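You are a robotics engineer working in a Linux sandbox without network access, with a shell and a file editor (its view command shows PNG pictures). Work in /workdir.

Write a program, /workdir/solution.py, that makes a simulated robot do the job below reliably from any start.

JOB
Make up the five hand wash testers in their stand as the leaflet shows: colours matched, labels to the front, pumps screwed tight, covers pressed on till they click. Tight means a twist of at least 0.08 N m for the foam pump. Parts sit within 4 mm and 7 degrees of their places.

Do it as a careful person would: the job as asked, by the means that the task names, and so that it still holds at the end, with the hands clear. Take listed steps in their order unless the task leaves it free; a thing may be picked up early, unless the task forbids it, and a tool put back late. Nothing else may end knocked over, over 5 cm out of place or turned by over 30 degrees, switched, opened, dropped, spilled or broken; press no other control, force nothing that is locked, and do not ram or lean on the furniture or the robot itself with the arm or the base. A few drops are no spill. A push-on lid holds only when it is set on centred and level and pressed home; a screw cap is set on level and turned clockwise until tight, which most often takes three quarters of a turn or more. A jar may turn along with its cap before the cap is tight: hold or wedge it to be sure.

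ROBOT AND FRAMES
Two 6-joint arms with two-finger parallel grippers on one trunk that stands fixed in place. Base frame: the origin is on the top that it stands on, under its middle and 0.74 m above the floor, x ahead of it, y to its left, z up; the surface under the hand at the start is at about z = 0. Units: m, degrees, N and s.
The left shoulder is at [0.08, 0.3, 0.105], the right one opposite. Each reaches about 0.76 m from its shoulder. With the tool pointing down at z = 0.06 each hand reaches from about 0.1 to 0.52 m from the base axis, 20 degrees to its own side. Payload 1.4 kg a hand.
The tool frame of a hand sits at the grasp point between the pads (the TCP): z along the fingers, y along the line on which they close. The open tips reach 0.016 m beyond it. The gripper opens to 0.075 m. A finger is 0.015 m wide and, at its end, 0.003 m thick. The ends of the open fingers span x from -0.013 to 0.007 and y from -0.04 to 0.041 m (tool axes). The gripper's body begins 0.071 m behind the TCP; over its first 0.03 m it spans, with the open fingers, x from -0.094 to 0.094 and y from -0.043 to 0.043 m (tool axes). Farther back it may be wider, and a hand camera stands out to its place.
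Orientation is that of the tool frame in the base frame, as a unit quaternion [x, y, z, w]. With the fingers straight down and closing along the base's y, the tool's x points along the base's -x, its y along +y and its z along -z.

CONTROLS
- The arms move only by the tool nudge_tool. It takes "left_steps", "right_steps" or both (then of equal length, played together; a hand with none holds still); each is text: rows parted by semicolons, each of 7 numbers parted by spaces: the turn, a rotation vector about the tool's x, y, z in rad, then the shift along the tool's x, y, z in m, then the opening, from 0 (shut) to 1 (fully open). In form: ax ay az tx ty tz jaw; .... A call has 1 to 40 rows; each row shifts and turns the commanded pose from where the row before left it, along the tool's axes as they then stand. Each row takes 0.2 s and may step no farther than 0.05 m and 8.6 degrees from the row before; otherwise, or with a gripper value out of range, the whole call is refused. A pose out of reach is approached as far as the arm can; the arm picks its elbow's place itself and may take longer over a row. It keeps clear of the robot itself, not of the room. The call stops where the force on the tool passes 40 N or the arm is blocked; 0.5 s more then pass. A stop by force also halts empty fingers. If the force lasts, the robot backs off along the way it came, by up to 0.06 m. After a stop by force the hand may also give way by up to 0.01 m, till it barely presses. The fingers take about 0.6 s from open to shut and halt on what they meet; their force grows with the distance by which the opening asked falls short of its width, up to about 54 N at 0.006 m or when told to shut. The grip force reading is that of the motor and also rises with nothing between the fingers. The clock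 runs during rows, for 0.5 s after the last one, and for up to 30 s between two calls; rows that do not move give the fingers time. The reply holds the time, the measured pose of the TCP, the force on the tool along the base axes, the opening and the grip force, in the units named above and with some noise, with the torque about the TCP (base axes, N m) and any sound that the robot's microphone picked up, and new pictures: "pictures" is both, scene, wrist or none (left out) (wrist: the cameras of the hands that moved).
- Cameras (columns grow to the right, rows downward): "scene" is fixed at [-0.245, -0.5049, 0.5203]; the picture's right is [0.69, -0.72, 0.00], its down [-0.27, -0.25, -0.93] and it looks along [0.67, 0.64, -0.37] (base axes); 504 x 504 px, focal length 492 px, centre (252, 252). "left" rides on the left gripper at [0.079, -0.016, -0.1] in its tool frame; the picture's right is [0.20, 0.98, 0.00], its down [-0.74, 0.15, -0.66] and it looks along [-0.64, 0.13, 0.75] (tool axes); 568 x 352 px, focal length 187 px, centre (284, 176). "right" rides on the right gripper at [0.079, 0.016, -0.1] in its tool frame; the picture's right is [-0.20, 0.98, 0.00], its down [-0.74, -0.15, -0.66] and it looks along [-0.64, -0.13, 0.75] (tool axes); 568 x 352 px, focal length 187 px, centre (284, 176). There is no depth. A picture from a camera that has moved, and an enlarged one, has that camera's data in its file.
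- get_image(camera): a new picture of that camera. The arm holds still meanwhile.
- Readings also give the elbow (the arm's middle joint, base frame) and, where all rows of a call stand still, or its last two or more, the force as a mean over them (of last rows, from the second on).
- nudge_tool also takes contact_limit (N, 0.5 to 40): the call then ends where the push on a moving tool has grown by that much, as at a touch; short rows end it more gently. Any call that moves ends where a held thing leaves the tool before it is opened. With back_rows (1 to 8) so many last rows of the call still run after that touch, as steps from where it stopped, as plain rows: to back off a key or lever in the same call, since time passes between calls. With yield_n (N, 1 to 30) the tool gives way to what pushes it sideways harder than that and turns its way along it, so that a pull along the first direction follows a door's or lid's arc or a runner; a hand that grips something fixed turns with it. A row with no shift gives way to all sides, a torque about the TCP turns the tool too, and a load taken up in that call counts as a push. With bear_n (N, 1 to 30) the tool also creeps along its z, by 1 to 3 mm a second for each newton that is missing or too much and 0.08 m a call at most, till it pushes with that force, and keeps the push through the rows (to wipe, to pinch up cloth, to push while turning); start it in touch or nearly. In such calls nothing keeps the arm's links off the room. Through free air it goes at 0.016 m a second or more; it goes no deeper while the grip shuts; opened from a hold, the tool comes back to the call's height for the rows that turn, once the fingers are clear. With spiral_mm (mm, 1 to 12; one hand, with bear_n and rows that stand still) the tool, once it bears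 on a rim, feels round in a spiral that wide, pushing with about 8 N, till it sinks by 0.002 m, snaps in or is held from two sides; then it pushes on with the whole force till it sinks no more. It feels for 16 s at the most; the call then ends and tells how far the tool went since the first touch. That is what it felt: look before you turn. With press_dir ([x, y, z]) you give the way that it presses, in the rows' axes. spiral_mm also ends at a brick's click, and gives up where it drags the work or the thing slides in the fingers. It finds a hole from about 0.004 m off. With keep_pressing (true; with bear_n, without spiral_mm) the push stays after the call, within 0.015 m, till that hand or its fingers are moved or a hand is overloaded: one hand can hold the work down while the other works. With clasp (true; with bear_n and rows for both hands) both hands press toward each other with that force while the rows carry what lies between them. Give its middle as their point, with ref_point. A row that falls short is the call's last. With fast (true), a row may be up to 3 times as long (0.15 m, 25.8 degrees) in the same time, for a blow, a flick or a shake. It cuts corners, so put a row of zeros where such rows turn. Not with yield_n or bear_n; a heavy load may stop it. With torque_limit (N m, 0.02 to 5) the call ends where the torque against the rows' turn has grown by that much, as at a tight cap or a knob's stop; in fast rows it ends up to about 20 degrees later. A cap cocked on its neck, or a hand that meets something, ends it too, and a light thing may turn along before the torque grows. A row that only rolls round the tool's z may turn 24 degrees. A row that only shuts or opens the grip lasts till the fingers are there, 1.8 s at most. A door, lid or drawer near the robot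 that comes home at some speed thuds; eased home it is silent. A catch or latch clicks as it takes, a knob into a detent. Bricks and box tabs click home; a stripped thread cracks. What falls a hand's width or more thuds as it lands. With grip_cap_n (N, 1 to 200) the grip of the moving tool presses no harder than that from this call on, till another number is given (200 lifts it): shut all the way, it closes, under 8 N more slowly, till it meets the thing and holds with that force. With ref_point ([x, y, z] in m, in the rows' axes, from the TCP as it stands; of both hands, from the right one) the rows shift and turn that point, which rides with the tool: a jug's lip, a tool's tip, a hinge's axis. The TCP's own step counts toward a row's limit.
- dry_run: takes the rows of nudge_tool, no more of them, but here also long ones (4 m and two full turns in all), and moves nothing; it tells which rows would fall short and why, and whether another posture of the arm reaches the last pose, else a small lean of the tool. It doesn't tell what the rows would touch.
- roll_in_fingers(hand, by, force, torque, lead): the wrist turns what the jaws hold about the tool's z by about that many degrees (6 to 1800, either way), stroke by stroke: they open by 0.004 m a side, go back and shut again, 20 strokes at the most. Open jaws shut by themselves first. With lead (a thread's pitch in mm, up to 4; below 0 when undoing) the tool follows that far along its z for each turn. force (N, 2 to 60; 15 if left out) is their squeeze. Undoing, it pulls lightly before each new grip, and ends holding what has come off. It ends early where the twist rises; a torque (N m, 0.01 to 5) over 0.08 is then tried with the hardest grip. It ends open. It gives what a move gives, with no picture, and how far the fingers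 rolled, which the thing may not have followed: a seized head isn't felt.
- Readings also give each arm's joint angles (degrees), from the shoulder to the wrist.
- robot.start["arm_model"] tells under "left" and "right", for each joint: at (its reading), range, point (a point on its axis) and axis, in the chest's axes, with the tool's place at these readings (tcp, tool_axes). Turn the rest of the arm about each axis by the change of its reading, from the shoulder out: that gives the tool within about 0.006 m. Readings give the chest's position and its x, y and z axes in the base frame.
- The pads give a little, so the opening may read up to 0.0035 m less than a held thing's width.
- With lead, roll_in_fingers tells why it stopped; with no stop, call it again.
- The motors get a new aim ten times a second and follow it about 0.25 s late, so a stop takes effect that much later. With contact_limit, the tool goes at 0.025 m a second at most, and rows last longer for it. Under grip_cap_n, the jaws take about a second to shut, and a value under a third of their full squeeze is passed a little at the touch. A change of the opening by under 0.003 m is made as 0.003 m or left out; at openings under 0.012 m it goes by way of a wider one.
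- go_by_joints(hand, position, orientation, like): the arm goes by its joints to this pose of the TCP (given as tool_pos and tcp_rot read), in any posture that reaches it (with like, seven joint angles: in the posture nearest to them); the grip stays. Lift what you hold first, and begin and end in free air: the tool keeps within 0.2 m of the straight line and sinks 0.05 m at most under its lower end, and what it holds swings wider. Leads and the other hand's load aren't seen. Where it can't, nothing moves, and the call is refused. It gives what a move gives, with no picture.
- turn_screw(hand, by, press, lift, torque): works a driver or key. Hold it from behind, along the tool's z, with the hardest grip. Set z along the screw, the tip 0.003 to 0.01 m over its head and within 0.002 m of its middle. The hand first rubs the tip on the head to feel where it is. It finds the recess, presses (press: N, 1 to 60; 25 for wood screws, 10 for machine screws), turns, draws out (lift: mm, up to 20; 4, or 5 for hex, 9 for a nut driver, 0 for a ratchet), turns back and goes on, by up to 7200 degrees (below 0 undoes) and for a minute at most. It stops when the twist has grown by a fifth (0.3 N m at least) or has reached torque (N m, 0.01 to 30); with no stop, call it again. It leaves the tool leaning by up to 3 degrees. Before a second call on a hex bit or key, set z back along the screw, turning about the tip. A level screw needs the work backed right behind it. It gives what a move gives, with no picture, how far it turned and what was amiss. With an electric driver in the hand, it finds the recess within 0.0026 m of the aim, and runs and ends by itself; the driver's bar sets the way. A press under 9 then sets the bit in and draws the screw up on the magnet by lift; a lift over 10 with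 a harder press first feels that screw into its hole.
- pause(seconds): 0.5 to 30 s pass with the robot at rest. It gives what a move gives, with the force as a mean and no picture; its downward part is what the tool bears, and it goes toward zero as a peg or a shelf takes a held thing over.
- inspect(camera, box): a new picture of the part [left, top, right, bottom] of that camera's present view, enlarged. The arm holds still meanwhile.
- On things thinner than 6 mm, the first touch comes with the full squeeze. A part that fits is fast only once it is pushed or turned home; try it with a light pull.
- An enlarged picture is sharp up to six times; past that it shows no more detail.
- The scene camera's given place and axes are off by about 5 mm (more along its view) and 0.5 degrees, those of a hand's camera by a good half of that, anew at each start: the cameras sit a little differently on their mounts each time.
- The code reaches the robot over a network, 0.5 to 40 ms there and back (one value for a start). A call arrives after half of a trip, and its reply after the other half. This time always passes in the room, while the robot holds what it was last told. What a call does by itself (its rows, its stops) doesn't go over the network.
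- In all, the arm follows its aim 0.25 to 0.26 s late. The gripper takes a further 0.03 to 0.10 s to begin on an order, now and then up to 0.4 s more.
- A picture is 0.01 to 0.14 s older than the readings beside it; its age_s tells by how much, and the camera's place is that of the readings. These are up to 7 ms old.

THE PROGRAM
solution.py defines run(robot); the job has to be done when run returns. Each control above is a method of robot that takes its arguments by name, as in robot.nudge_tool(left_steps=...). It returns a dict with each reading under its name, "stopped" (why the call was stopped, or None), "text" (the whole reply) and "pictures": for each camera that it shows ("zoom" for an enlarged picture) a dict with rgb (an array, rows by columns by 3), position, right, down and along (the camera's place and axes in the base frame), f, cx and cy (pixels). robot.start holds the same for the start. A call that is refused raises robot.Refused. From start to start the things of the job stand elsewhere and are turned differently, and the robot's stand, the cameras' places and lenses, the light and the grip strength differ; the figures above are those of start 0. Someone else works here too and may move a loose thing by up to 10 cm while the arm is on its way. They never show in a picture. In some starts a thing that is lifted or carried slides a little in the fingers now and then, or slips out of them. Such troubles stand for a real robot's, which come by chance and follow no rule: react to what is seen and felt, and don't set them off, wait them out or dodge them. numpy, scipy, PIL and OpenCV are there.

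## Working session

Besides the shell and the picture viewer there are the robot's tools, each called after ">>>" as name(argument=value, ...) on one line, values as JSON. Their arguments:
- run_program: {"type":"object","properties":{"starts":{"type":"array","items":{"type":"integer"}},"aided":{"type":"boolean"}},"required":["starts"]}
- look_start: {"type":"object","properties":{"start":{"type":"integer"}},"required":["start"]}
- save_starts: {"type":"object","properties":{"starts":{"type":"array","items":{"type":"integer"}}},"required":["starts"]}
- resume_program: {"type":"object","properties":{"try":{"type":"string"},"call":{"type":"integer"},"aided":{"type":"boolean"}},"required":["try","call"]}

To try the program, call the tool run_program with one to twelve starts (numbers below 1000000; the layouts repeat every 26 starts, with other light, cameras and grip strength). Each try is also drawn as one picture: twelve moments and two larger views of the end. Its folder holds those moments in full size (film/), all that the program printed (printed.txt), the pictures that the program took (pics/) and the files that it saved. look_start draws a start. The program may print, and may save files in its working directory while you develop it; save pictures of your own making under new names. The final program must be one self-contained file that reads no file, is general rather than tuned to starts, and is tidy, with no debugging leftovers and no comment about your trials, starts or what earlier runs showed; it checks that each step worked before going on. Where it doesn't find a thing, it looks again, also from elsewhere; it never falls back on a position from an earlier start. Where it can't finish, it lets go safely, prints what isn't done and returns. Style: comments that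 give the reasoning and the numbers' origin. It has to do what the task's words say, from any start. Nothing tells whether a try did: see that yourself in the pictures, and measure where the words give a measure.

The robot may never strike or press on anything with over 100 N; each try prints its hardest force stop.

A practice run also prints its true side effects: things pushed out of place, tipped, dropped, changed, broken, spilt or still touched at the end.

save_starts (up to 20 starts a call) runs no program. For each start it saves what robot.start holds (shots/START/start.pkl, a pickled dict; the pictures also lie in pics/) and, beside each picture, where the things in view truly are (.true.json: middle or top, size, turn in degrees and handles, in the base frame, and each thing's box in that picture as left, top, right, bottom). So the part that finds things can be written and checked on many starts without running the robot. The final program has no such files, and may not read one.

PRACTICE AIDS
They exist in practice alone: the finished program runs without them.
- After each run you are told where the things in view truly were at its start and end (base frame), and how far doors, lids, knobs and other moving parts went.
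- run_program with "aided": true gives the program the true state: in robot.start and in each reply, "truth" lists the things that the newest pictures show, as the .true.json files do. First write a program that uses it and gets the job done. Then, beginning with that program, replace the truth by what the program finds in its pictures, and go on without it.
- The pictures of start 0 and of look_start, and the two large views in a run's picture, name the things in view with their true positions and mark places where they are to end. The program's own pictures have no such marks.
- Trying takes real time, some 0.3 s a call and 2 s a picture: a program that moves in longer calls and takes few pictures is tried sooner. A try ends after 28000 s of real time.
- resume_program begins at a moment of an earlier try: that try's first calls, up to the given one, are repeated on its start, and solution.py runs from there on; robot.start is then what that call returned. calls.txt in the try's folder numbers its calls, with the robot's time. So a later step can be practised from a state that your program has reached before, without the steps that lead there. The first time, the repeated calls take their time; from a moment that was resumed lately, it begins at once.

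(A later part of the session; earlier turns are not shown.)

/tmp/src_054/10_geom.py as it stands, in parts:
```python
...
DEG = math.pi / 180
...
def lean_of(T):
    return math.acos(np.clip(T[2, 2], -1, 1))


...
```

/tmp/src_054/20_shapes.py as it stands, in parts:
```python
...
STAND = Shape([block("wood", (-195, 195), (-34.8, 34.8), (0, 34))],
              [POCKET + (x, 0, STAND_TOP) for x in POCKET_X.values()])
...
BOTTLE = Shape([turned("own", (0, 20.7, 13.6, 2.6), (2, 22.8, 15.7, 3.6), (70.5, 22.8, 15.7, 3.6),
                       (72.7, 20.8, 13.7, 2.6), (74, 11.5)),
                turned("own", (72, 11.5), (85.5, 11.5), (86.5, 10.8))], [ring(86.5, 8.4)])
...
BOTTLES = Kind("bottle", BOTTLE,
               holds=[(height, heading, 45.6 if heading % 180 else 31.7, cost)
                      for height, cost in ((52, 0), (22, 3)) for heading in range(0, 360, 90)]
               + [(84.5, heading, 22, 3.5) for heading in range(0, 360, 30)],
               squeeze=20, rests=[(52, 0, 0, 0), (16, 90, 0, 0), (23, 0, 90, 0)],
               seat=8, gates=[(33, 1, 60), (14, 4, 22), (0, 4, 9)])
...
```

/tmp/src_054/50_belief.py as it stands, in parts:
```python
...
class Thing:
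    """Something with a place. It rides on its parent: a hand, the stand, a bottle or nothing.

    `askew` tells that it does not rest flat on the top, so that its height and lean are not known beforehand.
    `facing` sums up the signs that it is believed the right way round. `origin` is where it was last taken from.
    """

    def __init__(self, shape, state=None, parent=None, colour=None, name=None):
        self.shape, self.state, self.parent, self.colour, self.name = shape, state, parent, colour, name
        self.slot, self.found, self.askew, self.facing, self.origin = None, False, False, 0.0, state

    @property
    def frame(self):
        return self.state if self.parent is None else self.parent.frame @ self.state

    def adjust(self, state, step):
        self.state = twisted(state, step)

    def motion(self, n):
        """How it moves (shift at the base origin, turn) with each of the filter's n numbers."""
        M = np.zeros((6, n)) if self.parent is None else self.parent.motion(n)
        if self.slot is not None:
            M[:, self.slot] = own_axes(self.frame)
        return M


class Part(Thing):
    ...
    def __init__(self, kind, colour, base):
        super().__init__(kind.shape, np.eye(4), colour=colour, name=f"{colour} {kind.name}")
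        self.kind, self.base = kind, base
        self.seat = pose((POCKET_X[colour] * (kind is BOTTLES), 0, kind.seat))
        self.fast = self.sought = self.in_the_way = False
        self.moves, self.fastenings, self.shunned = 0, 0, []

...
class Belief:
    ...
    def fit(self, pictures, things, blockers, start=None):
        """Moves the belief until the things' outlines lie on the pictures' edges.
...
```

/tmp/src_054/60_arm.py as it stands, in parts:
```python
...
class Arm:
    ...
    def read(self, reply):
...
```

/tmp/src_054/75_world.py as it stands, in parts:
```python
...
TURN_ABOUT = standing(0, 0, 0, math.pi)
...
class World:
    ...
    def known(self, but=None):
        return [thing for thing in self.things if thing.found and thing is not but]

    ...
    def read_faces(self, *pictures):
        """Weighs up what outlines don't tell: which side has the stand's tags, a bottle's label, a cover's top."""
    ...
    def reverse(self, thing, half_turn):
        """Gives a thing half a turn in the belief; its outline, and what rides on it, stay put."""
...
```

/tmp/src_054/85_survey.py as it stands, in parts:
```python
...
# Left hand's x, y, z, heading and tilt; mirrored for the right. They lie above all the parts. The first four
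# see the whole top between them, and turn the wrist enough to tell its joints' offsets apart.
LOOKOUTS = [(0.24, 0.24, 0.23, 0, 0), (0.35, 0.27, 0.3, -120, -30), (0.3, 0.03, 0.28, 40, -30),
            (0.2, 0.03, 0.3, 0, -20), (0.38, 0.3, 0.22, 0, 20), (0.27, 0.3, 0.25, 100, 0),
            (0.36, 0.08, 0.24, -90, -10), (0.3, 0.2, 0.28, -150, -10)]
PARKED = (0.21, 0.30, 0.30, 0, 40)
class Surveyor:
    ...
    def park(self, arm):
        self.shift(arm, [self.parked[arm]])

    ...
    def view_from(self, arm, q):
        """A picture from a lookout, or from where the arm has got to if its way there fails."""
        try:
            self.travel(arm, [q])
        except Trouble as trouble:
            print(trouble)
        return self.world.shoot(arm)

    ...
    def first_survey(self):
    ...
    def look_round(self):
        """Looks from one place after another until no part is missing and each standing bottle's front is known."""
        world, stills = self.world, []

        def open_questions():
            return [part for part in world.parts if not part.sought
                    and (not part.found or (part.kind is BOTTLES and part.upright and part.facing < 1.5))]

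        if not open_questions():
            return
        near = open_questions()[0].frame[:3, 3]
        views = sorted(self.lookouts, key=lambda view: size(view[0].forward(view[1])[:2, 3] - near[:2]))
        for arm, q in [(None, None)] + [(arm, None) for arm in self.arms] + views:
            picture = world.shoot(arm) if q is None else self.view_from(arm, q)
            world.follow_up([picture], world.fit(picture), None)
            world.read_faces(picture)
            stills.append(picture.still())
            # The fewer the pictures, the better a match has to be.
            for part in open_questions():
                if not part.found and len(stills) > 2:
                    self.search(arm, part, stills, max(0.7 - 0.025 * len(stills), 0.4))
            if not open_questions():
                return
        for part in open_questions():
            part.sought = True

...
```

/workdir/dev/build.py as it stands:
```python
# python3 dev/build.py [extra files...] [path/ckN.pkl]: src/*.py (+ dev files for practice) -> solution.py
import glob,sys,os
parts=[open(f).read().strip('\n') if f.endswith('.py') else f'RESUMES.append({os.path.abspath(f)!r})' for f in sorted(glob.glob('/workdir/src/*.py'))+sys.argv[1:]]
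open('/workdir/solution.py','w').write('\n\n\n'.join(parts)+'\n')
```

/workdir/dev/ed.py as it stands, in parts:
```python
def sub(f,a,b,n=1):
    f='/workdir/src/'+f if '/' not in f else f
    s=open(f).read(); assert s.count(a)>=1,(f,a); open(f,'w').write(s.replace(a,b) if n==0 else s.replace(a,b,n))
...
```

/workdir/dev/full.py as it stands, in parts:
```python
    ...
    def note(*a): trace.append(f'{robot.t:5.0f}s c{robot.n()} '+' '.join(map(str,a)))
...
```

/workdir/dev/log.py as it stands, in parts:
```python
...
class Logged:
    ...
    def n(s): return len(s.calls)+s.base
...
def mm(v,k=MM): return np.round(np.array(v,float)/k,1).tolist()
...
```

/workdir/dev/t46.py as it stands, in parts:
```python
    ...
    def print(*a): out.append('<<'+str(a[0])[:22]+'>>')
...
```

```bash
cd /workdir && grep -n "^BOTTLE\b\|^BOTTLE \|^STAND\b\|^STAND \|^BOTTLE,\|BOTTLE =" src/*.py; python3 - <<'EOF'
exec(open('/workdir/dev/ed.py').read())
import inspect
print(open('/workdir/dev/ed.py').read())
EOF
cat dev/full.py | head -80; cat dev/log.py | head -60
```

```text
src/20_shapes.py:83:STAND = Shape([block("wood", (-195, 195), (-34.8, 34.8), (0, 34))],
src/20_shapes.py:90:BOTTLE = Shape([turned("own", (0, 20.7, 13.6, 2.6), (2, 22.8, 15.7, 3.6), (70.5, 22.8, 15.7, 3.6),
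def sub(f,a,b,n=1):
    f='/workdir/src/'+f if '/' not in f else f
    s=open(f).read(); assert s.count(a)>=1,(f,a); open(f,'w').write(s.replace(a,b) if n==0 else s.replace(a,b,n))
def cut(f,a,b,new):
    f='/workdir/src/'+f if '/' not in f else f
    s=open(f).read(); i=s.index(a); j=s.index(b,i+1) if b else len(s); open(f,'w').write(s[:i]+new+s[j:])

import traceback
NM={'bottle':'tester bottle','pump':'foam pump','cover':'pump cover'}
def instrument(robot,trace):
    def note(*a): trace.append(f'{robot.t:5.0f}s c{robot.n()} '+' '.join(map(str,a)))
    def tr(part):
        T=[t for t in (robot.truth or []) if t['name']==NM[part.kind.name]]
        if not T: return ''
        c=place(part.frame,part.shape.middle); t=min(T,key=lambda t:size(np.array(t['centre'])-c)); return f"true-est {mm(t['centre']-c)} z{t['centre'][2]} yaw{t['yaw']} tilt{t['tilt']}"
    def wrap_(cls,name,before=None,after=None):
        f=getattr(cls,name)
        def g(s,*a,**k):
            if before: before(s,*a,**k)
            try: r=f(s,*a,**k)
            except Trouble as e:
                robot.why=str(e)
                if not hasattr(e,'told') and 'torque' not in str(e): e.told=1; note('!!',name,e)
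                raise
            except Exception as e:
                if not hasattr(e,'told'): e.told=1; note('!!BUG',name,traceback.format_exc(limit=-3)); print('BUG')
                raise
            if after: after(s,r,*a,**k)
            return r
        setattr(cls,name,g)
    def tilt(T): return round(math.degrees(math.acos(min(1,-T[2,2]))))
    wrap_(Job,'advance',before=lambda s,parts: robot.checkpoint(s))
    wrap_(Handler,'take',lambda s,p,c: note('TAKE',p.name,c.arm.side,f'cost {c.cost:.1f} w {c.width/MM:.0f} tilt {tilt(p.frame@c.grasp)} lean {lean_of(p.frame)/DEG:.0f} facing {p.facing:.1f}',mm(p.frame[:3,3]),tr(p)),
          lambda s,r,p,c: note('  held',mm(c.arm.width),'share',robot.share,mmdeg(gap(pose(PAD),p.state@c.grasp@pose(PAD))),tr(p)))
    wrap_(Planner,'destination',after=lambda s,r,arm,*c,**k: note('  to',f'home lean {lean_of(r[1])/DEG:.0f}' if r[0] else ('stopover',mm(r[1][:3,3]),round(lean_of(r[1])/DEG)),'tilt',tilt(r[1]@inverse(arm.held.state))))
    wrap_(Planner,'drag',after=lambda s,r,p: note('DRAG',p.name,r[0].side,'at',mm(r[1][0][:3,3]),'by',mm(r[1][-1][:3,3]-r[1][0][:3,3]),'tilt',tilt(r[1][0]),tr(p)))
    def gate0(s,arm,*a): robot.mark=robot.n()
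    wrap_(Handler,'pass_gate',gate0,lambda s,r,arm,spin,h,*tol: note('  gate',mm(h),'OK' if r else 'CAUGHT','n',(robot.n()-robot.mark)//4,mmdeg(gap(arm.held.goal@spin@pose(UP*h),arm.held.frame)),tr(arm.held)))
    wrap_(Handler,'measure',after=lambda s,r,arm,p,g: note('  measure',p.name,r if r is None else mm(r),'lean',round(lean_of(p.frame)/DEG),'share',round(share_met(robot.sup[p]),2),'twist',getattr(robot,'twist',None),tr(p)))
    wrap_(Job,'stroke',after=lambda s,r,arm,*a: robot.why and note('    stop:',robot.why[:110]),before=lambda s,*a: setattr(robot,'why',''))
    wrap_(Job,'screw',lambda s,p: note('SCREW',p.name),lambda s,r,p: note('  fast',p.fast))
    wrap_(Job,'press',lambda s,p: note('PRESS',p.name),lambda s,r,p: note('  fast',p.fast,'force',robot.peak))
    def lr0(s): robot.lr=(robot.n(),[p.name for p in s.world.things if not p.found],[(p.colour,round(p.facing,1)) for p in s.world.bottles if p.facing<1.5],[p for p in s.world.parts if not p.found])
    wrap_(Surveyor,'look_round',lr0,lambda s,r: robot.n()>robot.lr[0] and note('LOOKED ROUND from',*robot.lr[:3],[(p.name,p.found,mm(p.frame[:3,3]),round(lean_of(p.frame)/DEG),tr(p)) for p in robot.lr[3]]))
    robot.share=0
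    def fit1(s,r,*p,**k): robot.sup=r
    wrap_(World,'fit',after=fit1)
    def ex0(s,arm,p): robot.st=p.state
    def ex1(s,r,arm,p):
        robot.share=round(float(r),2); g=gap(robot.st@pose(p.kind.grip),p.state@pose(p.kind.grip))
        if p is arm.held and (size(g[:3])>2.5*MM or size(g[3:])>4*DEG or r<.35): note('    slid',mmdeg(g),'share',robot.share,tr(p))
    wrap_(Surveyor,'examine',ex0,ex1)
    wrap_(World,'relocate',after=lambda s,r,t,share,*a: note('  RELOCATE',t.name,round(share,2),r))
    wrap_(Surveyor,'seen_on_base',after=lambda s,r,arm,p,*a: r or note('  NOT ON BASE',p.name,tr(p)))
    wrap_(Surveyor,'shift',after=lambda s,r,arm,c: r and note('   shift',arm.side,mm(arm.frame[:3,3])))
    wrap_(Job,'first_survey',after=lambda s,r: note('SURVEY',[t.name for t in s.world.things if not t.found],'wall',mm(s.planner.fixed[-1].shape.low[1]),'cpu %.0f'%time.process_time()))
    wrap_(Job,'finish',after=lambda s,r: note('END',[p.name for p in s.world.parts if not s.done(p)]))
    wrap_(Job,'work',after=None); wrap_(Job,'recover'); wrap_(Job,'work_through')
    seen=[]
    def shot(s,r,*a):
        hands=[arm.frame[:3,3] for arm in s.arms]
        for t in robot.truth or []:
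            c=np.array(t['centre']); old=[x for x in seen if x[0]==t['name']]
            if min([size(x[1]-c) for x in old]+[1])>.004:
                seen.append((t['name'],c))
                if t['name'] in list(NM.values())+['tester stand','pump holder'] and (t['name']!='foam pump' or abs(c[2]-.081)>.003) and old and robot.n()>22 and min(size(h-c) for h in hands)>.075 and not (RESUME and len(robot.calls)<12): note('  TRUE NEW',t['name'],mm(c),t['yaw'],t.get('tilt'))
    wrap_(World,'shoot',after=shot)
    def fu0(s,pic,sup,w): robot.was={p:(p.found,p.frame) for p in s.parts}
    def fu1(s,r,pic,sup,w):
        for p,(f,T) in robot.was.items():
            if f!=p.found or size(gap(T,p.frame)[:3])>2*MM: note('  MOVED',p.name,p.found,mmdeg(gap(T,p.frame)),sup.get(p),tr(p))
    wrap_(World,'follow_up',fu0,fu1)
    wrap_(World,'reverse',lambda s,t,h: robot.n()>31 and note('  FLIP',t.name,round(t.facing,2),tr(t) if t is not s.stand else ''))
    def sent(s,r,aims,**k):
        if s.opening==0: robot.twist=s.reading('ft_torque')[2]
        if s.opening==0 and not s.held and s.reading('contact_force')[2]>3: robot.peak=s.reading('contact_force')[2]
        h=[l for l in s.reply['text'].splitlines() if l.startswith('heard')]
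        if h: note('  ',h)
    robot.peak=0; wrap_(Arm,'send',after=sent)
    robot.moves=[]
    def f0(s,path,pace=1.0,free=True,**k): robot.f=(s.side,s.q.copy(),np.array(path[-1]),s.sag.copy(),free,pace,bool(s.held))
    wrap_(Arm,'follow',f0,lambda s,r,*a,**k: robot.moves.append(robot.f+(s.q.copy(),)))
    return note
def MAIN(J):
    if not RESUME: J.first_survey()
    J.work(); J.finish()
def run(robot):
import pickle,time
RESUME=None; RESUMES=[]
class Logged:
    """practice only: records every call"""
    def __init__(s,robot):
        s.r=robot; s.start=robot.start; s.Refused=robot.Refused; s.calls=[]; s.truth=robot.start.get('truth'); s.t=0
    def __getattr__(s,name):
        def call(**kw):
            if name=='nudge_tool': kw.setdefault('pictures','none')
            try: r=getattr(s.r,name)(**kw)
            except s.Refused as e: s.calls.append((name,kw,str(e))); raise
            s.t=r.get('time',s.t)
            if r.get('truth'): s.truth=r['truth']
            q=dict(r); q['pictures']={c:{k:v for k,v in p.items() if k!='rgb'} for c,p in r.get('pictures',{}).items()}
            s.calls.append((name,kw,q)); return r
        return call
    def dump(s): pickle.dump((s.start,s.calls,RESUME),open('log.pkl','wb'))
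    def checkpoint(s,S):
        G={id(v):k for k,v in globals().items() if isinstance(v,(type,Shape,Kind,Thing))}
        class P(pickle.Pickler):
            def persistent_id(_,o): return 'robot' if o is s else G.get(id(o))
        with open(f'ck{len(s.calls)+s.base}.pkl','wb') as f: fs=S.__dict__.pop('first_survey',None); P(f).dump(S)
    base=0
    def n(s): return len(s.calls)+s.base
    def save(s,name,data): open(name,"wb").write(data)
    def resume(s,path):
        s.base=int(path.split('/ck')[-1][:-4]); return load_checkpoint(path,s)
def load_checkpoint(path,robot):
    class U(pickle.Unpickler):
        def persistent_load(_,k): return robot if k=='robot' else globals()[k]
    S=U(open(path,'rb')).load()
    for p in S.world.parts: p.__dict__.setdefault('in_the_way',False)
    for a in S.arms:
        a.__dict__.setdefault('free_at',0.); a.__dict__.setdefault('trail',[a.q])
        if 1:
            shoulder,elbow,wrist,hinge=a.chain.points[1:5]; crest=elbow+.06*unit(np.cross(np.cross(wrist-elbow,UP),wrist-elbow)); motor=hinge+.04*unit((hinge-wrist)@a.chain.axes[4]*a.chain.axes[4])
            a.knuckles=[(1,(shoulder+2*elbow)/3,.045),(2,elbow,.054),(3,hinge,.045),(3,motor,.035)]+[(2,p,.04) for p in [*np.linspace(crest,wrist,5),elbow+(0,a.sign*.05,0)]]
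    return S
def mm(v,k=MM): return np.round(np.array(v,float)/k,1).tolist()
def mmdeg(g): return ' '.join(f'{v/MM:.1f}' for v in g[:3])+' / '+' '.join(f'{v/DEG:.1f}' for v in g[3:])
```

```bash
cd /workdir && python3 - <<'EOF'
exec(open('/workdir/dev/ed.py').read())
sub('85_survey.py','''# see the whole top between them, and turn the wrist enough to tell its joints' offsets apart.
''','''# see the whole top between them, and turn the wrist enough to tell its joints' offsets apart. The last looks
# back toward the trunk, at the far face of whatever stands near it.
''')
sub('85_survey.py','(0.3, 0.2, 0.28, -150, -10)]','(0.3, 0.2, 0.28, -150, -10), (0.38, 0.12, 0.22, -150, -30)]')
sub('85_survey.py','''        """Looks from one place after another until no part is missing and each standing bottle's front is known."""''',
'''        """Looks from one place after another until no part is missing and the fronts of stand and bottles are known.

        One clear view counts up to 2 for the stand's front and up to 1 for a bottle's.
        """''')
sub('85_survey.py','''            return [part for part in world.parts if not part.sought
                    and (not part.found or (part.kind is BOTTLES and part.upright and part.facing < 1.5))]
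''','''            return [thing for thing in [world.stand] + world.parts if not thing.sought
                    and (not thing.found or (thing.shape in (STAND, BOTTLE) and thing.upright and thing.facing < 1.5))]
''')
sub('85_survey.py','''        for part in open_questions():
            part.sought = True
''','''        for thing in open_questions():
            thing.sought = True
''')
sub('50_belief.py','''    `facing` sums up the signs that it is believed the right way round. `origin` is where it was last taken from.
''','''    `facing` sums up the signs that it is believed the right way round. `origin` is where it was last taken from.
    `sought` tells that all lookouts have been tried for it.
''')
sub('50_belief.py','''        self.slot, self.found, self.askew, self.facing, self.origin = None, False, False, 0.0, state
''','''        self.found = self.askew = self.sought = False
        self.slot, self.facing, self.origin = None, 0.0, state
''')
sub('50_belief.py','self.fast = self.sought = self.in_the_way = False','self.fast = self.in_the_way = False')
sub('50_belief.py','''
    @property
    def upright(self):
        return lean_of(self.frame) < 25 * DEG
''','')
sub('50_belief.py','''        return self.state if self.parent is None else self.parent.frame @ self.state
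''','''        return self.state if self.parent is None else self.parent.frame @ self.state

    @property
    def upright(self):
        return lean_of(self.frame) < 25 * DEG
''')
sub('/workdir/dev/full.py',"[(p.colour,round(p.facing,1)) for p in s.world.bottles if p.facing<1.5]","[(p.name,round(p.facing,1)) for p in [s.world.stand]+s.world.bottles if p.facing<1.5]")
sub('/workdir/dev/full.py',"'cpu %.0f'%time.process_time()","'cpu %.0f'%time.process_time(),'stand facing %.1f'%s.world.stand.facing")
sub('/workdir/dev/full.py',"note('LOOKED ROUND from',*robot.lr[:3],","note('LOOKED ROUND from',*robot.lr[:3],'stand %.1f'%s.world.stand.facing,")
EOF
diff -r /tmp/src_054 src; awk 'length>120{print FILENAME": "FNR}' src/*.py; grep -n "Thing(" src/*.py | head -20; grep -n "lookouts\|LOOKOUTS" src/*.py
```

```text
diff -r /tmp/src_054/50_belief.py src/50_belief.py
7a8
>     `sought` tells that all lookouts have been tried for it.
12c13,14
<         self.slot, self.found, self.askew, self.facing, self.origin = None, False, False, 0.0, state
---
>         self.found = self.askew = self.sought = False
>         self.slot, self.facing, self.origin = None, 0.0, state
17a20,23
>     @property
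>     def upright(self):
>         return lean_of(self.frame) < 25 * DEG
> 
39c45
<         self.fast = self.sought = self.in_the_way = False
---
>         self.fast = self.in_the_way = False
51,54d56
< 
<     @property
<     def upright(self):
<         return lean_of(self.frame) < 25 * DEG
diff -r /tmp/src_054/85_survey.py src/85_survey.py
4c4,5
< # see the whole top between them, and turn the wrist enough to tell its joints' offsets apart.
---
> # see the whole top between them, and turn the wrist enough to tell its joints' offsets apart. The last looks
> # back toward the trunk, at the far face of whatever stands near it.
7c8
<             (0.36, 0.08, 0.24, -90, -10), (0.3, 0.2, 0.28, -150, -10)]
---
>             (0.36, 0.08, 0.24, -90, -10), (0.3, 0.2, 0.28, -150, -10), (0.38, 0.12, 0.22, -150, -30)]
165c166,169
<         """Looks from one place after another until no part is missing and each standing bottle's front is known."""
---
>         """Looks from one place after another until no part is missing and the fronts of stand and bottles are known.
> 
>         One clear view counts up to 2 for the stand's front and up to 1 for a bottle's.
>         """
169,170c173,174
<             return [part for part in world.parts if not part.sought
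<                     and (not part.found or (part.kind is BOTTLES and part.upright and part.facing < 1.5))]
---
>             return [thing for thing in [world.stand] + world.parts if not thing.sought
>                     and (not thing.found or (thing.shape in (STAND, BOTTLE) and thing.upright and thing.facing < 1.5))]
187,188c191,192
<         for part in open_questions():
<             part.sought = True
---
>         for thing in open_questions():
>             thing.sought = True
src/30_picture.py:56:        picture.screens = [Thing(screen.shape, screen.frame) for screen in self.screens]
src/60_arm.py:20:    rod = Thing(Shape([turned(None, (-40, 45), (size(b - a) / MM + 40, 45))]))
src/60_arm.py:38:        self.fingers = [Thing(finger_shape(s), parent=self) for s in (1, -1)]
src/60_arm.py:51:        self.lens = belief.admit(Thing(LENS, inverse(self.frame) @ lens_frame, self), [2.5 * MM] * 3 + [0.3 * DEG] * 3)
src/60_arm.py:52:        self.body = self.fingers + self.limbs + [self.lens, Thing(HAND, np.eye(4), self)]
src/75_world.py:25:        self.camera = self.belief.admit(Thing(None, lenses["scene"]), [5 * MM, 5 * MM, 8 * MM] + [0.5 * DEG] * 3)
src/75_world.py:28:        self.stand, self.rack = Thing(STAND, np.eye(4), name="stand"), Thing(RACK, np.eye(4), name="rack")
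src/80_plan.py:13:POLE = Thing(Shape([turned(None, (0, 67), (90, 67)), turned(None, (90, 52), (600, 52))]), np.eye(4))
src/80_plan.py:57:        self.fixed = self.own = [POLE] + [Thing(ARM_BASE, pose(arm.chain.points[0] * (1, 1, 0))) for arm in world.arms]
src/80_plan.py:65:            return Thing(Shape([block(None, x, y, (0, height))]), np.eye(4))
src/80_plan.py:67:        world, leaflet = self.world, Thing(LEAFLET, leaflet_place(pictures))
src/50_belief.py:8:    `sought` tells that all lookouts have been tried for it.
src/85_survey.py:6:LOOKOUTS = [(0.24, 0.24, 0.23, 0, 0), (0.35, 0.27, 0.3, -120, -30), (0.3, 0.03, 0.28, 40, -30),
src/85_survey.py:20:        self.lookouts = [(arm, arm.eased(own_side(arm, *view))) for view in LOOKOUTS for arm in self.arms]
src/85_survey.py:134:            pictures += [self.view_from(arm, q) for each, q in self.lookouts[:8] if each is arm]
src/85_survey.py:140:        for arm, q in self.lookouts[8:]:
src/85_survey.py:179:        views = sorted(self.lookouts, key=lambda view: size(view[0].forward(view[1])[:2, 3] - near[:2]))
```

```bash
cd /workdir && tail -22 dev/full.py; cat > dev/m10.py <<'EOF'
def MAIN(J):
    J.first_survey(); w=J.world; s=w.stand
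    print('survey facing %.1f yaw %.0f'%(s.facing,math.degrees(math.atan2(s.frame[1,0],s.frame[0,0]))))
    w.reverse(s,TURN_ABOUT); s.facing=0.0; n=w.robot.n()
    J.look_round()
    print('after look_round calls',w.robot.n()-n,'facing %.1f yaw %.0f'%(s.facing,math.degrees(math.atan2(s.frame[1,0],s.frame[0,0]))),'sought',s.sought)
    for arm,q in J.lookouts[-2:]:
        f=s.facing; p=J.view_from(arm,q); w.fit(p); w.read_faces(p); print(arm.side,'new lookout adds %.1f'%(s.facing-f),mm(arm.frame[:3,3]))
    for arm in J.arms: J.park(arm)
EOF
python3 dev/build.py dev/log.py dev/full.py dev/m10.py
```

```text
    robot.moves=[]
    def f0(s,path,pace=1.0,free=True,**k): robot.f=(s.side,s.q.copy(),np.array(path[-1]),s.sag.copy(),free,pace,bool(s.held))
    wrap_(Arm,'follow',f0,lambda s,r,*a,**k: robot.moves.append(robot.f+(s.q.copy(),)))
    return note
def MAIN(J):
    if not RESUME: J.first_survey()
    J.work(); J.finish()
def run(robot):
    global RESUME
    if RESUMES and not RESUME: RESUME=min(RESUMES,key=lambda f:abs(load_checkpoint(f,robot).arms[0].reply['time']-robot.start['time']))
    robot=Logged(robot); trace=[]; note=instrument(robot,trace); t0=time.process_time(); w0=time.time()
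    try:
        if RESUME:
            J=robot.resume(RESUME)
            J.__dict__.setdefault('parked',{a:a.eased(own_side(a,*PARKED)) for a in J.arms}); J.__dict__.setdefault('lookouts',[(a,a.eased(own_side(a,*v))) for v in LOOKOUTS[:4] for a in J.arms])
            for p in J.world.parts: p.__dict__={**vars(Part(p.kind,p.colour,p.base)),**p.__dict__}
        else: J=Job(robot)
        MAIN(J)
    except Exception:
        trace.append(traceback.format_exc()); print(traceback.format_exc(limit=-2)[-500:])
    finally:
        robot.dump(); robot.save('trace.txt','\n'.join(trace).encode()+b'\n'); robot.save('moves.pkl',pickle.dumps(robot.moves)); robot.trace=trace; print('cpu %.0f wall %.0f MB %d'%(time.process_time()-t0,time.time()-w0,__import__('resource').getrusage(0).ru_maxrss>>10))
```

>>> run_program(starts=[1080,1081,1083,1084,1089,1066], aided=true)

```text
start 1080: the program ran to its end; ended at 141 s after 78 calls; force stops 0; side effects: none; picture: runs/055_start1080/film.png
truly, at the start (base frame, m): tester stand middle [0.205, 0.035, 0.017], turned -91.0 degrees; tester bottle middle [0.422, 0.324, 0.044], turned -78.0 degrees; tester bottle middle [0.236, 0.381, 0.044], turned 112.0 degrees; tester bottle middle [0.407, 0.122, 0.044], turned -87.0 degrees; tester bottle middle [0.488, 0.376, 0.044], turned 133.0 degrees; tester bottle middle [0.402, 0.24, 0.044], turned 37.0 degrees; foam pump middle [0.361, -0.062, 0.065], turned -93.0 degrees; pump cover middle [0.276, 0.229, 0.017], turned 82.0 degrees; foam pump middle [0.365, -0.256, 0.022], turned 34.0 degrees; pump cover middle [0.283, 0.173, 0.017], turned 69.0 degrees; foam pump middle [0.363, -0.012, 0.065], turned 7.0 degrees; pump cover middle [0.317, 0.293, 0.017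], turned 74.0 degrees; foam pump middle [0.358, -0.112, 0.065], turned 57.0 degrees; pump cover middle [0.331, 0.102, 0.017], turned 75.0 degrees; foam pump middle [0.356, -0.162, 0.065], turned 107.0 degrees; pump cover middle [0.352, 0.376, 0.017], turned 159.0 degrees
truly, at the end (base frame, m): tester stand middle [0.205, 0.035, 0.017], turned -91.0 degrees; tester bottle middle [0.422, 0.324, 0.044], turned -78.0 degrees; tester bottle middle [0.236, 0.381, 0.044], turned 112.0 degrees; tester bottle middle [0.407, 0.122, 0.044], turned -87.0 degrees; tester bottle middle [0.488, 0.376, 0.044], turned 133.0 degrees; tester bottle middle [0.402, 0.24, 0.044], turned 37.0 degrees; foam pump middle [0.361, -0.062, 0.065], turned -93.0 degrees; pump cover middle [0.276, 0.229, 0.017], turned 82.0 degrees; foam pump middle [0.365, -0.256, 0.022], turned 34.0 degrees; pump cover middle [0.283, 0.173, 0.017], turned 69.0 degrees; foam pump middle [0.363, -0.012, 0.065], turned 7.0 degrees; pump cover middle [0.317, 0.293, 0.017], turned 74.0 degrees; foam pump middle [0.358, -0.112, 0.065], turned 57.0 degrees; pump cover middle [0.331, 0.102, 0.017], turned 75.0 degrees; foam pump middle [0.356, -0.162, 0.065], turned 107.0 degrees; pump cover middle [0.352, 0.376, 0.017], turned 159.0 degrees
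survey facing 11.7 yaw -91
after look_round calls 33 facing 2.4 yaw -91 sought False
left new lookout adds 0.1 [378.5, 126.4, 218.7]
right new lookout adds 0.1 [375.6, -106.1, 219.6]
cpu 37 wall 167 MB 382

start 1081: the program ran to its end; ended at 129 s after 72 calls; force stops 0; side effects: none; picture: runs/055_start1081/film.png
truly, at the start (base frame, m): tester stand middle [0.223, 0.166, 0.017], turned -92.0 degrees; tester bottle middle [0.311, 0.064, 0.044], turned 136.0 degrees; tester bottle middle [0.416, 0.389, 0.044], turned -28.0 degrees; tester bottle middle [0.352, 0.15, 0.044], turned -6.0 degrees; tester bottle middle [0.406, 0.295, 0.044], turned 118.0 degrees; foam pump middle [0.406, 0.036, 0.065], turned -91.0 degrees; pump cover middle [0.335, 0.332, 0.017], turned 85.0 degrees; foam pump middle [0.383, -0.178, 0.018], turned -155.0 degrees; pump cover middle [0.335, 0.258, 0.017], turned -37.0 degrees; foam pump middle [0.407, 0.086, 0.065], turned 9.0 degrees; pump cover middle [0.317, 0.39, 0.017], turned 82.0 degrees; foam pump middle [0.405, -0.014, 0.065], turned 59.0 degrees; pump cover middle [0.347, 0.203, 0.017], turned 96.0 degrees; foam pump middle [0.404, -0.064, 0.065], turned 109.0 degrees; pump cover middle [0.361, 0.459, 0.017], turned -173.0 degrees; name card middle [0.401, -0.279, 0.021], turned -91.0 degrees
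truly, at the end (base frame, m): tester stand middle [0.223, 0.166, 0.017], turned -92.0 degrees; tester bottle middle [0.311, 0.064, 0.044], turned 136.0 degrees; tester bottle middle [0.416, 0.389, 0.044], turned -28.0 degrees; tester bottle middle [0.352, 0.15, 0.044], turned -6.0 degrees; tester bottle middle [0.406, 0.295, 0.044], turned 118.0 degrees; tester bottle middle [0.172, 0.417, 0.044], turned 89.0 degrees; foam pump middle [0.406, 0.036, 0.065], turned -91.0 degrees; pump cover middle [0.335, 0.332, 0.017], turned 85.0 degrees; foam pump middle [0.383, -0.178, 0.018], turned -155.0 degrees; pump cover middle [0.335, 0.258, 0.017], turned -37.0 degrees; foam pump middle [0.407, 0.086, 0.065], turned 9.0 degrees; pump cover middle [0.317, 0.39, 0.017], turned 82.0 degrees; foam pump middle [0.405, -0.014, 0.065], turned 59.0 degrees; pump cover middle [0.347, 0.203, 0.017], turned 96.0 degrees; foam pump middle [0.404, -0.064, 0.065], turned 109.0 degrees; pump cover middle [0.361, 0.459, 0.017], turned -173.0 degrees
survey facing 10.9 yaw -92
after look_round calls 29 facing 1.8 yaw -92 sought False
left new lookout adds 0.3 [387.6, 124.2, 222.6]
right new lookout adds 0.0 [380.5, -112.5, 225.1]
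cpu 46 wall 169 MB 464

start 1083: the program ran to its end; ended at 101 s after 46 calls; force stops 0; side effects: none; picture: runs/055_start1083/film.png
truly, at the start (base frame, m): tester stand middle [0.226, 0.069, 0.017], turned -89.0 degrees; tester bottle middle [0.414, 0.138, 0.044], turned 115.0 degrees; tester bottle middle [0.217, 0.373, 0.044], turned 110.0 degrees; tester bottle middle [0.323, 0.097, 0.044], turned 145.0 degrees; tester bottle middle [0.392, 0.323, 0.044], turned -170.0 degrees; tester bottle middle [0.399, 0.262, 0.044], turned -83.0 degrees; foam pump middle [0.363, -0.099, 0.065], turned -93.0 degrees; pump cover middle [0.245, 0.302, 0.017], turned 76.0 degrees; foam pump middle [0.355, -0.249, 0.065], turned -43.0 degrees; pump cover middle [0.324, 0.172, 0.017], turned 86.0 degrees; foam pump middle [0.366, -0.049, 0.065], turned 7.0 degrees; pump cover middle [0.323, 0.27, 0.017], turned 95.0 degrees; foam pump middle [0.361, -0.149, 0.065], turned 57.0 degrees; pump cover middle [0.36, 0.028, 0.017], turned 116.0 degrees; foam pump middle [0.358, -0.199, 0.065], turned 107.0 degrees; pump cover middle [0.351, 0.389, 0.017], turned 89.0 degrees
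truly, at the end (base frame, m): tester stand middle [0.226, 0.069, 0.017], turned -89.0 degrees; tester bottle middle [0.414, 0.138, 0.044], turned 115.0 degrees; tester bottle middle [0.217, 0.373, 0.044], turned 110.0 degrees; tester bottle middle [0.323, 0.097, 0.044], turned 145.0 degrees; tester bottle middle [0.392, 0.323, 0.044], turned -170.0 degrees; tester bottle middle [0.399, 0.262, 0.044], turned -83.0 degrees; foam pump middle [0.363, -0.099, 0.065], turned -93.0 degrees; pump cover middle [0.245, 0.302, 0.017], turned 76.0 degrees; foam pump middle [0.355, -0.249, 0.065], turned -43.0 degrees; pump cover middle [0.324, 0.172, 0.017], turned 86.0 degrees; foam pump middle [0.366, -0.049, 0.065], turned 7.0 degrees; pump cover middle [0.323, 0.27, 0.017], turned 95.0 degrees; foam pump middle [0.361, -0.149, 0.065], turned 57.0 degrees; pump cover middle [0.36, 0.028, 0.017], turned 116.0 degrees; foam pump middle [0.358, -0.199, 0.065], turned 107.0 degrees; pump cover middle [0.351, 0.389, 0.017], turned 89.0 degrees
survey facing 12.1 yaw -89
after look_round calls 1 facing 1.5 yaw -89 sought False
left new lookout adds 0.4 [378.2, 110.5, 221.9]
right new lookout adds 0.6 [374.5, -119.7, 223.2]
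cpu 34 wall 141 MB 430

start 1084: the program ran to its end; ended at 130 s after 72 calls; force stops 0; side effects: none; picture: runs/055_start1084/film.png
truly, at the start (base frame, m): tester stand middle [0.215, 0.16, 0.017], turned -85.0 degrees; tester bottle middle [0.344, 0.448, 0.044], turned 31.0 degrees; tester bottle middle [0.489, 0.462, 0.044], turned 127.0 degrees; tester bottle middle [0.422, 0.246, 0.044], turned -56.0 degrees; tester bottle middle [0.391, 0.345, 0.044], turned -40.0 degrees; tester bottle middle [0.163, 0.42, 0.044], turned 65.0 degrees; foam pump middle [0.382, 0.04, 0.065], turned -92.0 degrees; pump cover middle [0.302, 0.328, 0.017], turned -112.0 degrees; foam pump middle [0.376, -0.11, 0.065], turned -42.0 degrees; pump cover middle [0.353, 0.152, 0.017], turned 102.0 degrees; foam pump middle [0.383, 0.09, 0.065], turned 8.0 degrees; foam pump middle [0.38, -0.01, 0.065], turned 58.0 degrees; pump cover middle [0.349, 0.213, 0.017], turned 121.0 degrees; foam pump middle [0.378, -0.06, 0.065], turned 108.0 degrees; figure one tile middle [0.356, -0.312, 0.032], turned -90.0 degrees; header card middle [0.45, -0.34, 0.045], turned -90.0 degrees
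truly, at the end (base frame, m): tester stand middle [0.215, 0.16, 0.017], turned -85.0 degrees; tester bottle middle [0.344, 0.448, 0.044], turned 31.0 degrees; tester bottle middle [0.489, 0.462, 0.044], turned 127.0 degrees; tester bottle middle [0.422, 0.246, 0.044], turned -56.0 degrees; tester bottle middle [0.391, 0.345, 0.044], turned -40.0 degrees; tester bottle middle [0.163, 0.42, 0.044], turned 65.0 degrees; foam pump middle [0.382, 0.04, 0.065], turned -92.0 degrees; pump cover middle [0.302, 0.328, 0.017], turned -112.0 degrees; foam pump middle [0.376, -0.11, 0.065], turned -42.0 degrees; pump cover middle [0.353, 0.152, 0.017], turned 102.0 degrees; foam pump middle [0.383, 0.09, 0.065], turned 8.0 degrees; pump cover middle [0.249, 0.397, 0.017], turned 93.0 degrees; foam pump middle [0.38, -0.01, 0.065], turned 58.0 degrees; pump cover middle [0.349, 0.213, 0.017], turned 121.0 degrees; foam pump middle [0.378, -0.06, 0.065], turned 108.0 degrees; pump cover middle [0.251, 0.471, 0.017], turned -1.0 degrees
survey facing 7.8 yaw -85
after look_round calls 29 facing 2.3 yaw -85 sought False
left new lookout adds 1.2 [374.8, 115.9, 225.9]
right new lookout adds 0.3 [375.1, -118.7, 226.6]
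cpu 37 wall 163 MB 376

start 1089: the program ran to its end; ended at 99 s after 46 calls; force stops 0; side effects: none; picture: runs/055_start1089/film.png
truly, at the start (base frame, m): tester stand middle [0.196, 0.062, 0.017], turned 93.0 degrees; tester bottle middle [0.334, 0.144, 0.044], turned -89.0 degrees; tester bottle middle [0.467, 0.372, 0.044], turned -158.0 degrees; tester bottle middle [0.338, 0.076, 0.044], turned -83.0 degrees; tester bottle middle [0.083, 0.095, 0.044], turned 59.0 degrees; tester bottle middle [0.357, 0.265, 0.044], turned -82.0 degrees; foam pump middle [0.321, -0.053, 0.065], turned -95.0 degrees; pump cover middle [0.229, 0.299, 0.017], turned -144.0 degrees; foam pump middle [0.307, -0.202, 0.065], turned -45.0 degrees; pump cover middle [0.285, 0.216, 0.017], turned 64.0 degrees; foam pump middle [0.326, -0.003, 0.065], turned 5.0 degrees; pump cover middle [0.295, 0.274, 0.017], turned 76.0 degrees; foam pump middle [0.317, -0.103, 0.065], turned 55.0 degrees; pump cover middle [0.279, 0.104, 0.017], turned -146.0 degrees; foam pump middle [0.312, -0.153, 0.065], turned 105.0 degrees; pump cover middle [0.37, 0.329, 0.017], turned 79.0 degrees
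truly, at the end (base frame, m): tester stand middle [0.196, 0.062, 0.017], turned 93.0 degrees; tester bottle middle [0.334, 0.144, 0.044], turned -89.0 degrees; tester bottle middle [0.467, 0.372, 0.044], turned -158.0 degrees; tester bottle middle [0.338, 0.076, 0.044], turned -83.0 degrees; tester bottle middle [0.083, 0.095, 0.044], turned 59.0 degrees; tester bottle middle [0.357, 0.265, 0.044], turned -82.0 degrees; foam pump middle [0.321, -0.053, 0.065], turned -95.0 degrees; pump cover middle [0.229, 0.299, 0.017], turned -144.0 degrees; foam pump middle [0.307, -0.202, 0.065], turned -45.0 degrees; pump cover middle [0.285, 0.216, 0.017], turned 64.0 degrees; foam pump middle [0.326, -0.003, 0.065], turned 5.0 degrees; pump cover middle [0.295, 0.274, 0.017], turned 76.0 degrees; foam pump middle [0.317, -0.103, 0.065], turned 55.0 degrees; pump cover middle [0.279, 0.104, 0.017], turned -146.0 degrees; foam pump middle [0.312, -0.153, 0.065], turned 105.0 degrees; pump cover middle [0.37, 0.329, 0.017], turned 79.0 degrees
survey facing 15.9 yaw 93
after look_round calls 1 facing 2.0 yaw 93 sought False
left new lookout adds 0.5 [375.7, 122.8, 217.3]
right new lookout adds 0.2 [383.1, -121.7, 217.4]
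cpu 33 wall 138 MB 348

start 1066: the program ran to its end; ended at 100 s after 48 calls; force stops 0; side effects: none; picture: runs/055_start1066/film.png
truly, at the start (base frame, m): tester stand middle [0.286, 0.166, 0.017], turned -97.0 degrees; tester bottle middle [0.444, 0.204, 0.044], turned -13.0 degrees; tester bottle middle [0.251, 0.459, 0.044], turned 131.0 degrees; tester bottle middle [0.442, 0.346, 0.044], turned 136.0 degrees; tester bottle middle [0.46, 0.452, 0.044], turned 71.0 degrees; tester bottle middle [0.529, 0.442, 0.044], turned -170.0 degrees; foam pump middle [0.425, 0.03, 0.065], turned -98.0 degrees; pump cover middle [0.381, 0.318, 0.017], turned 85.0 degrees; foam pump middle [0.405, -0.119, 0.065], turned -48.0 degrees; pump cover middle [0.429, 0.264, 0.017], turned 111.0 degrees; foam pump middle [0.432, 0.079, 0.065], turned 2.0 degrees; pump cover middle [0.396, 0.422, 0.017], turned 76.0 degrees; foam pump middle [0.418, -0.02, 0.065], turned 52.0 degrees; pump cover middle [0.416, 0.145, 0.017], turned 96.0 degrees; foam pump middle [0.411, -0.069, 0.065], turned 102.0 degrees; pump cover middle [0.349, 0.492, 0.017], turned -128.0 degrees
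truly, at the end (base frame, m): tester stand middle [0.286, 0.166, 0.017], turned -97.0 degrees; tester bottle middle [0.444, 0.204, 0.044], turned -13.0 degrees; tester bottle middle [0.251, 0.459, 0.044], turned 131.0 degrees; tester bottle middle [0.442, 0.346, 0.044], turned 136.0 degrees; tester bottle middle [0.46, 0.452, 0.044], turned 71.0 degrees; tester bottle middle [0.529, 0.442, 0.044], turned -170.0 degrees; foam pump middle [0.425, 0.03, 0.065], turned -98.0 degrees; pump cover middle [0.381, 0.318, 0.017], turned 85.0 degrees; foam pump middle [0.405, -0.119, 0.065], turned -48.0 degrees; pump cover middle [0.429, 0.264, 0.017], turned 111.0 degrees; foam pump middle [0.432, 0.079, 0.065], turned 2.0 degrees; pump cover middle [0.396, 0.422, 0.017], turned 76.0 degrees; foam pump middle [0.418, -0.02, 0.065], turned 52.0 degrees; pump cover middle [0.416, 0.145, 0.017], turned 96.0 degrees; foam pump middle [0.411, -0.069, 0.065], turned 102.0 degrees; pump cover middle [0.349, 0.492, 0.017], turned -128.0 degrees
survey facing 23.6 yaw -97
after look_round calls 3 facing 2.4 yaw -97 sought False
left new lookout adds 0.0 [378.6, 116.0, 218.0]
right new lookout adds 0.0 [373.6, -108.6, 224.4]
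cpu 32 wall 138 MB 380
```

```bash
cd /workdir && python3 dev/build.py && cp solution.py /tmp/final_b.py && rm -rf /tmp/src_056 && cp -r src /tmp/src_056 && python3 -c "import ast;ast.parse(open('solution.py').read())" && wc -l solution.py && grep -n "open(\|pickle\|truth\|import " solution.py
```

```text
2531 solution.py
9:import copy
10:import itertools
11:import math
12:from collections import namedtuple
13:from operator import itemgetter
15:import cv2
16:import numpy as np
17:from scipy.linalg import block_diag
18:from scipy.spatial import ConvexHull
19:from scipy.spatial.distance import cdist
```

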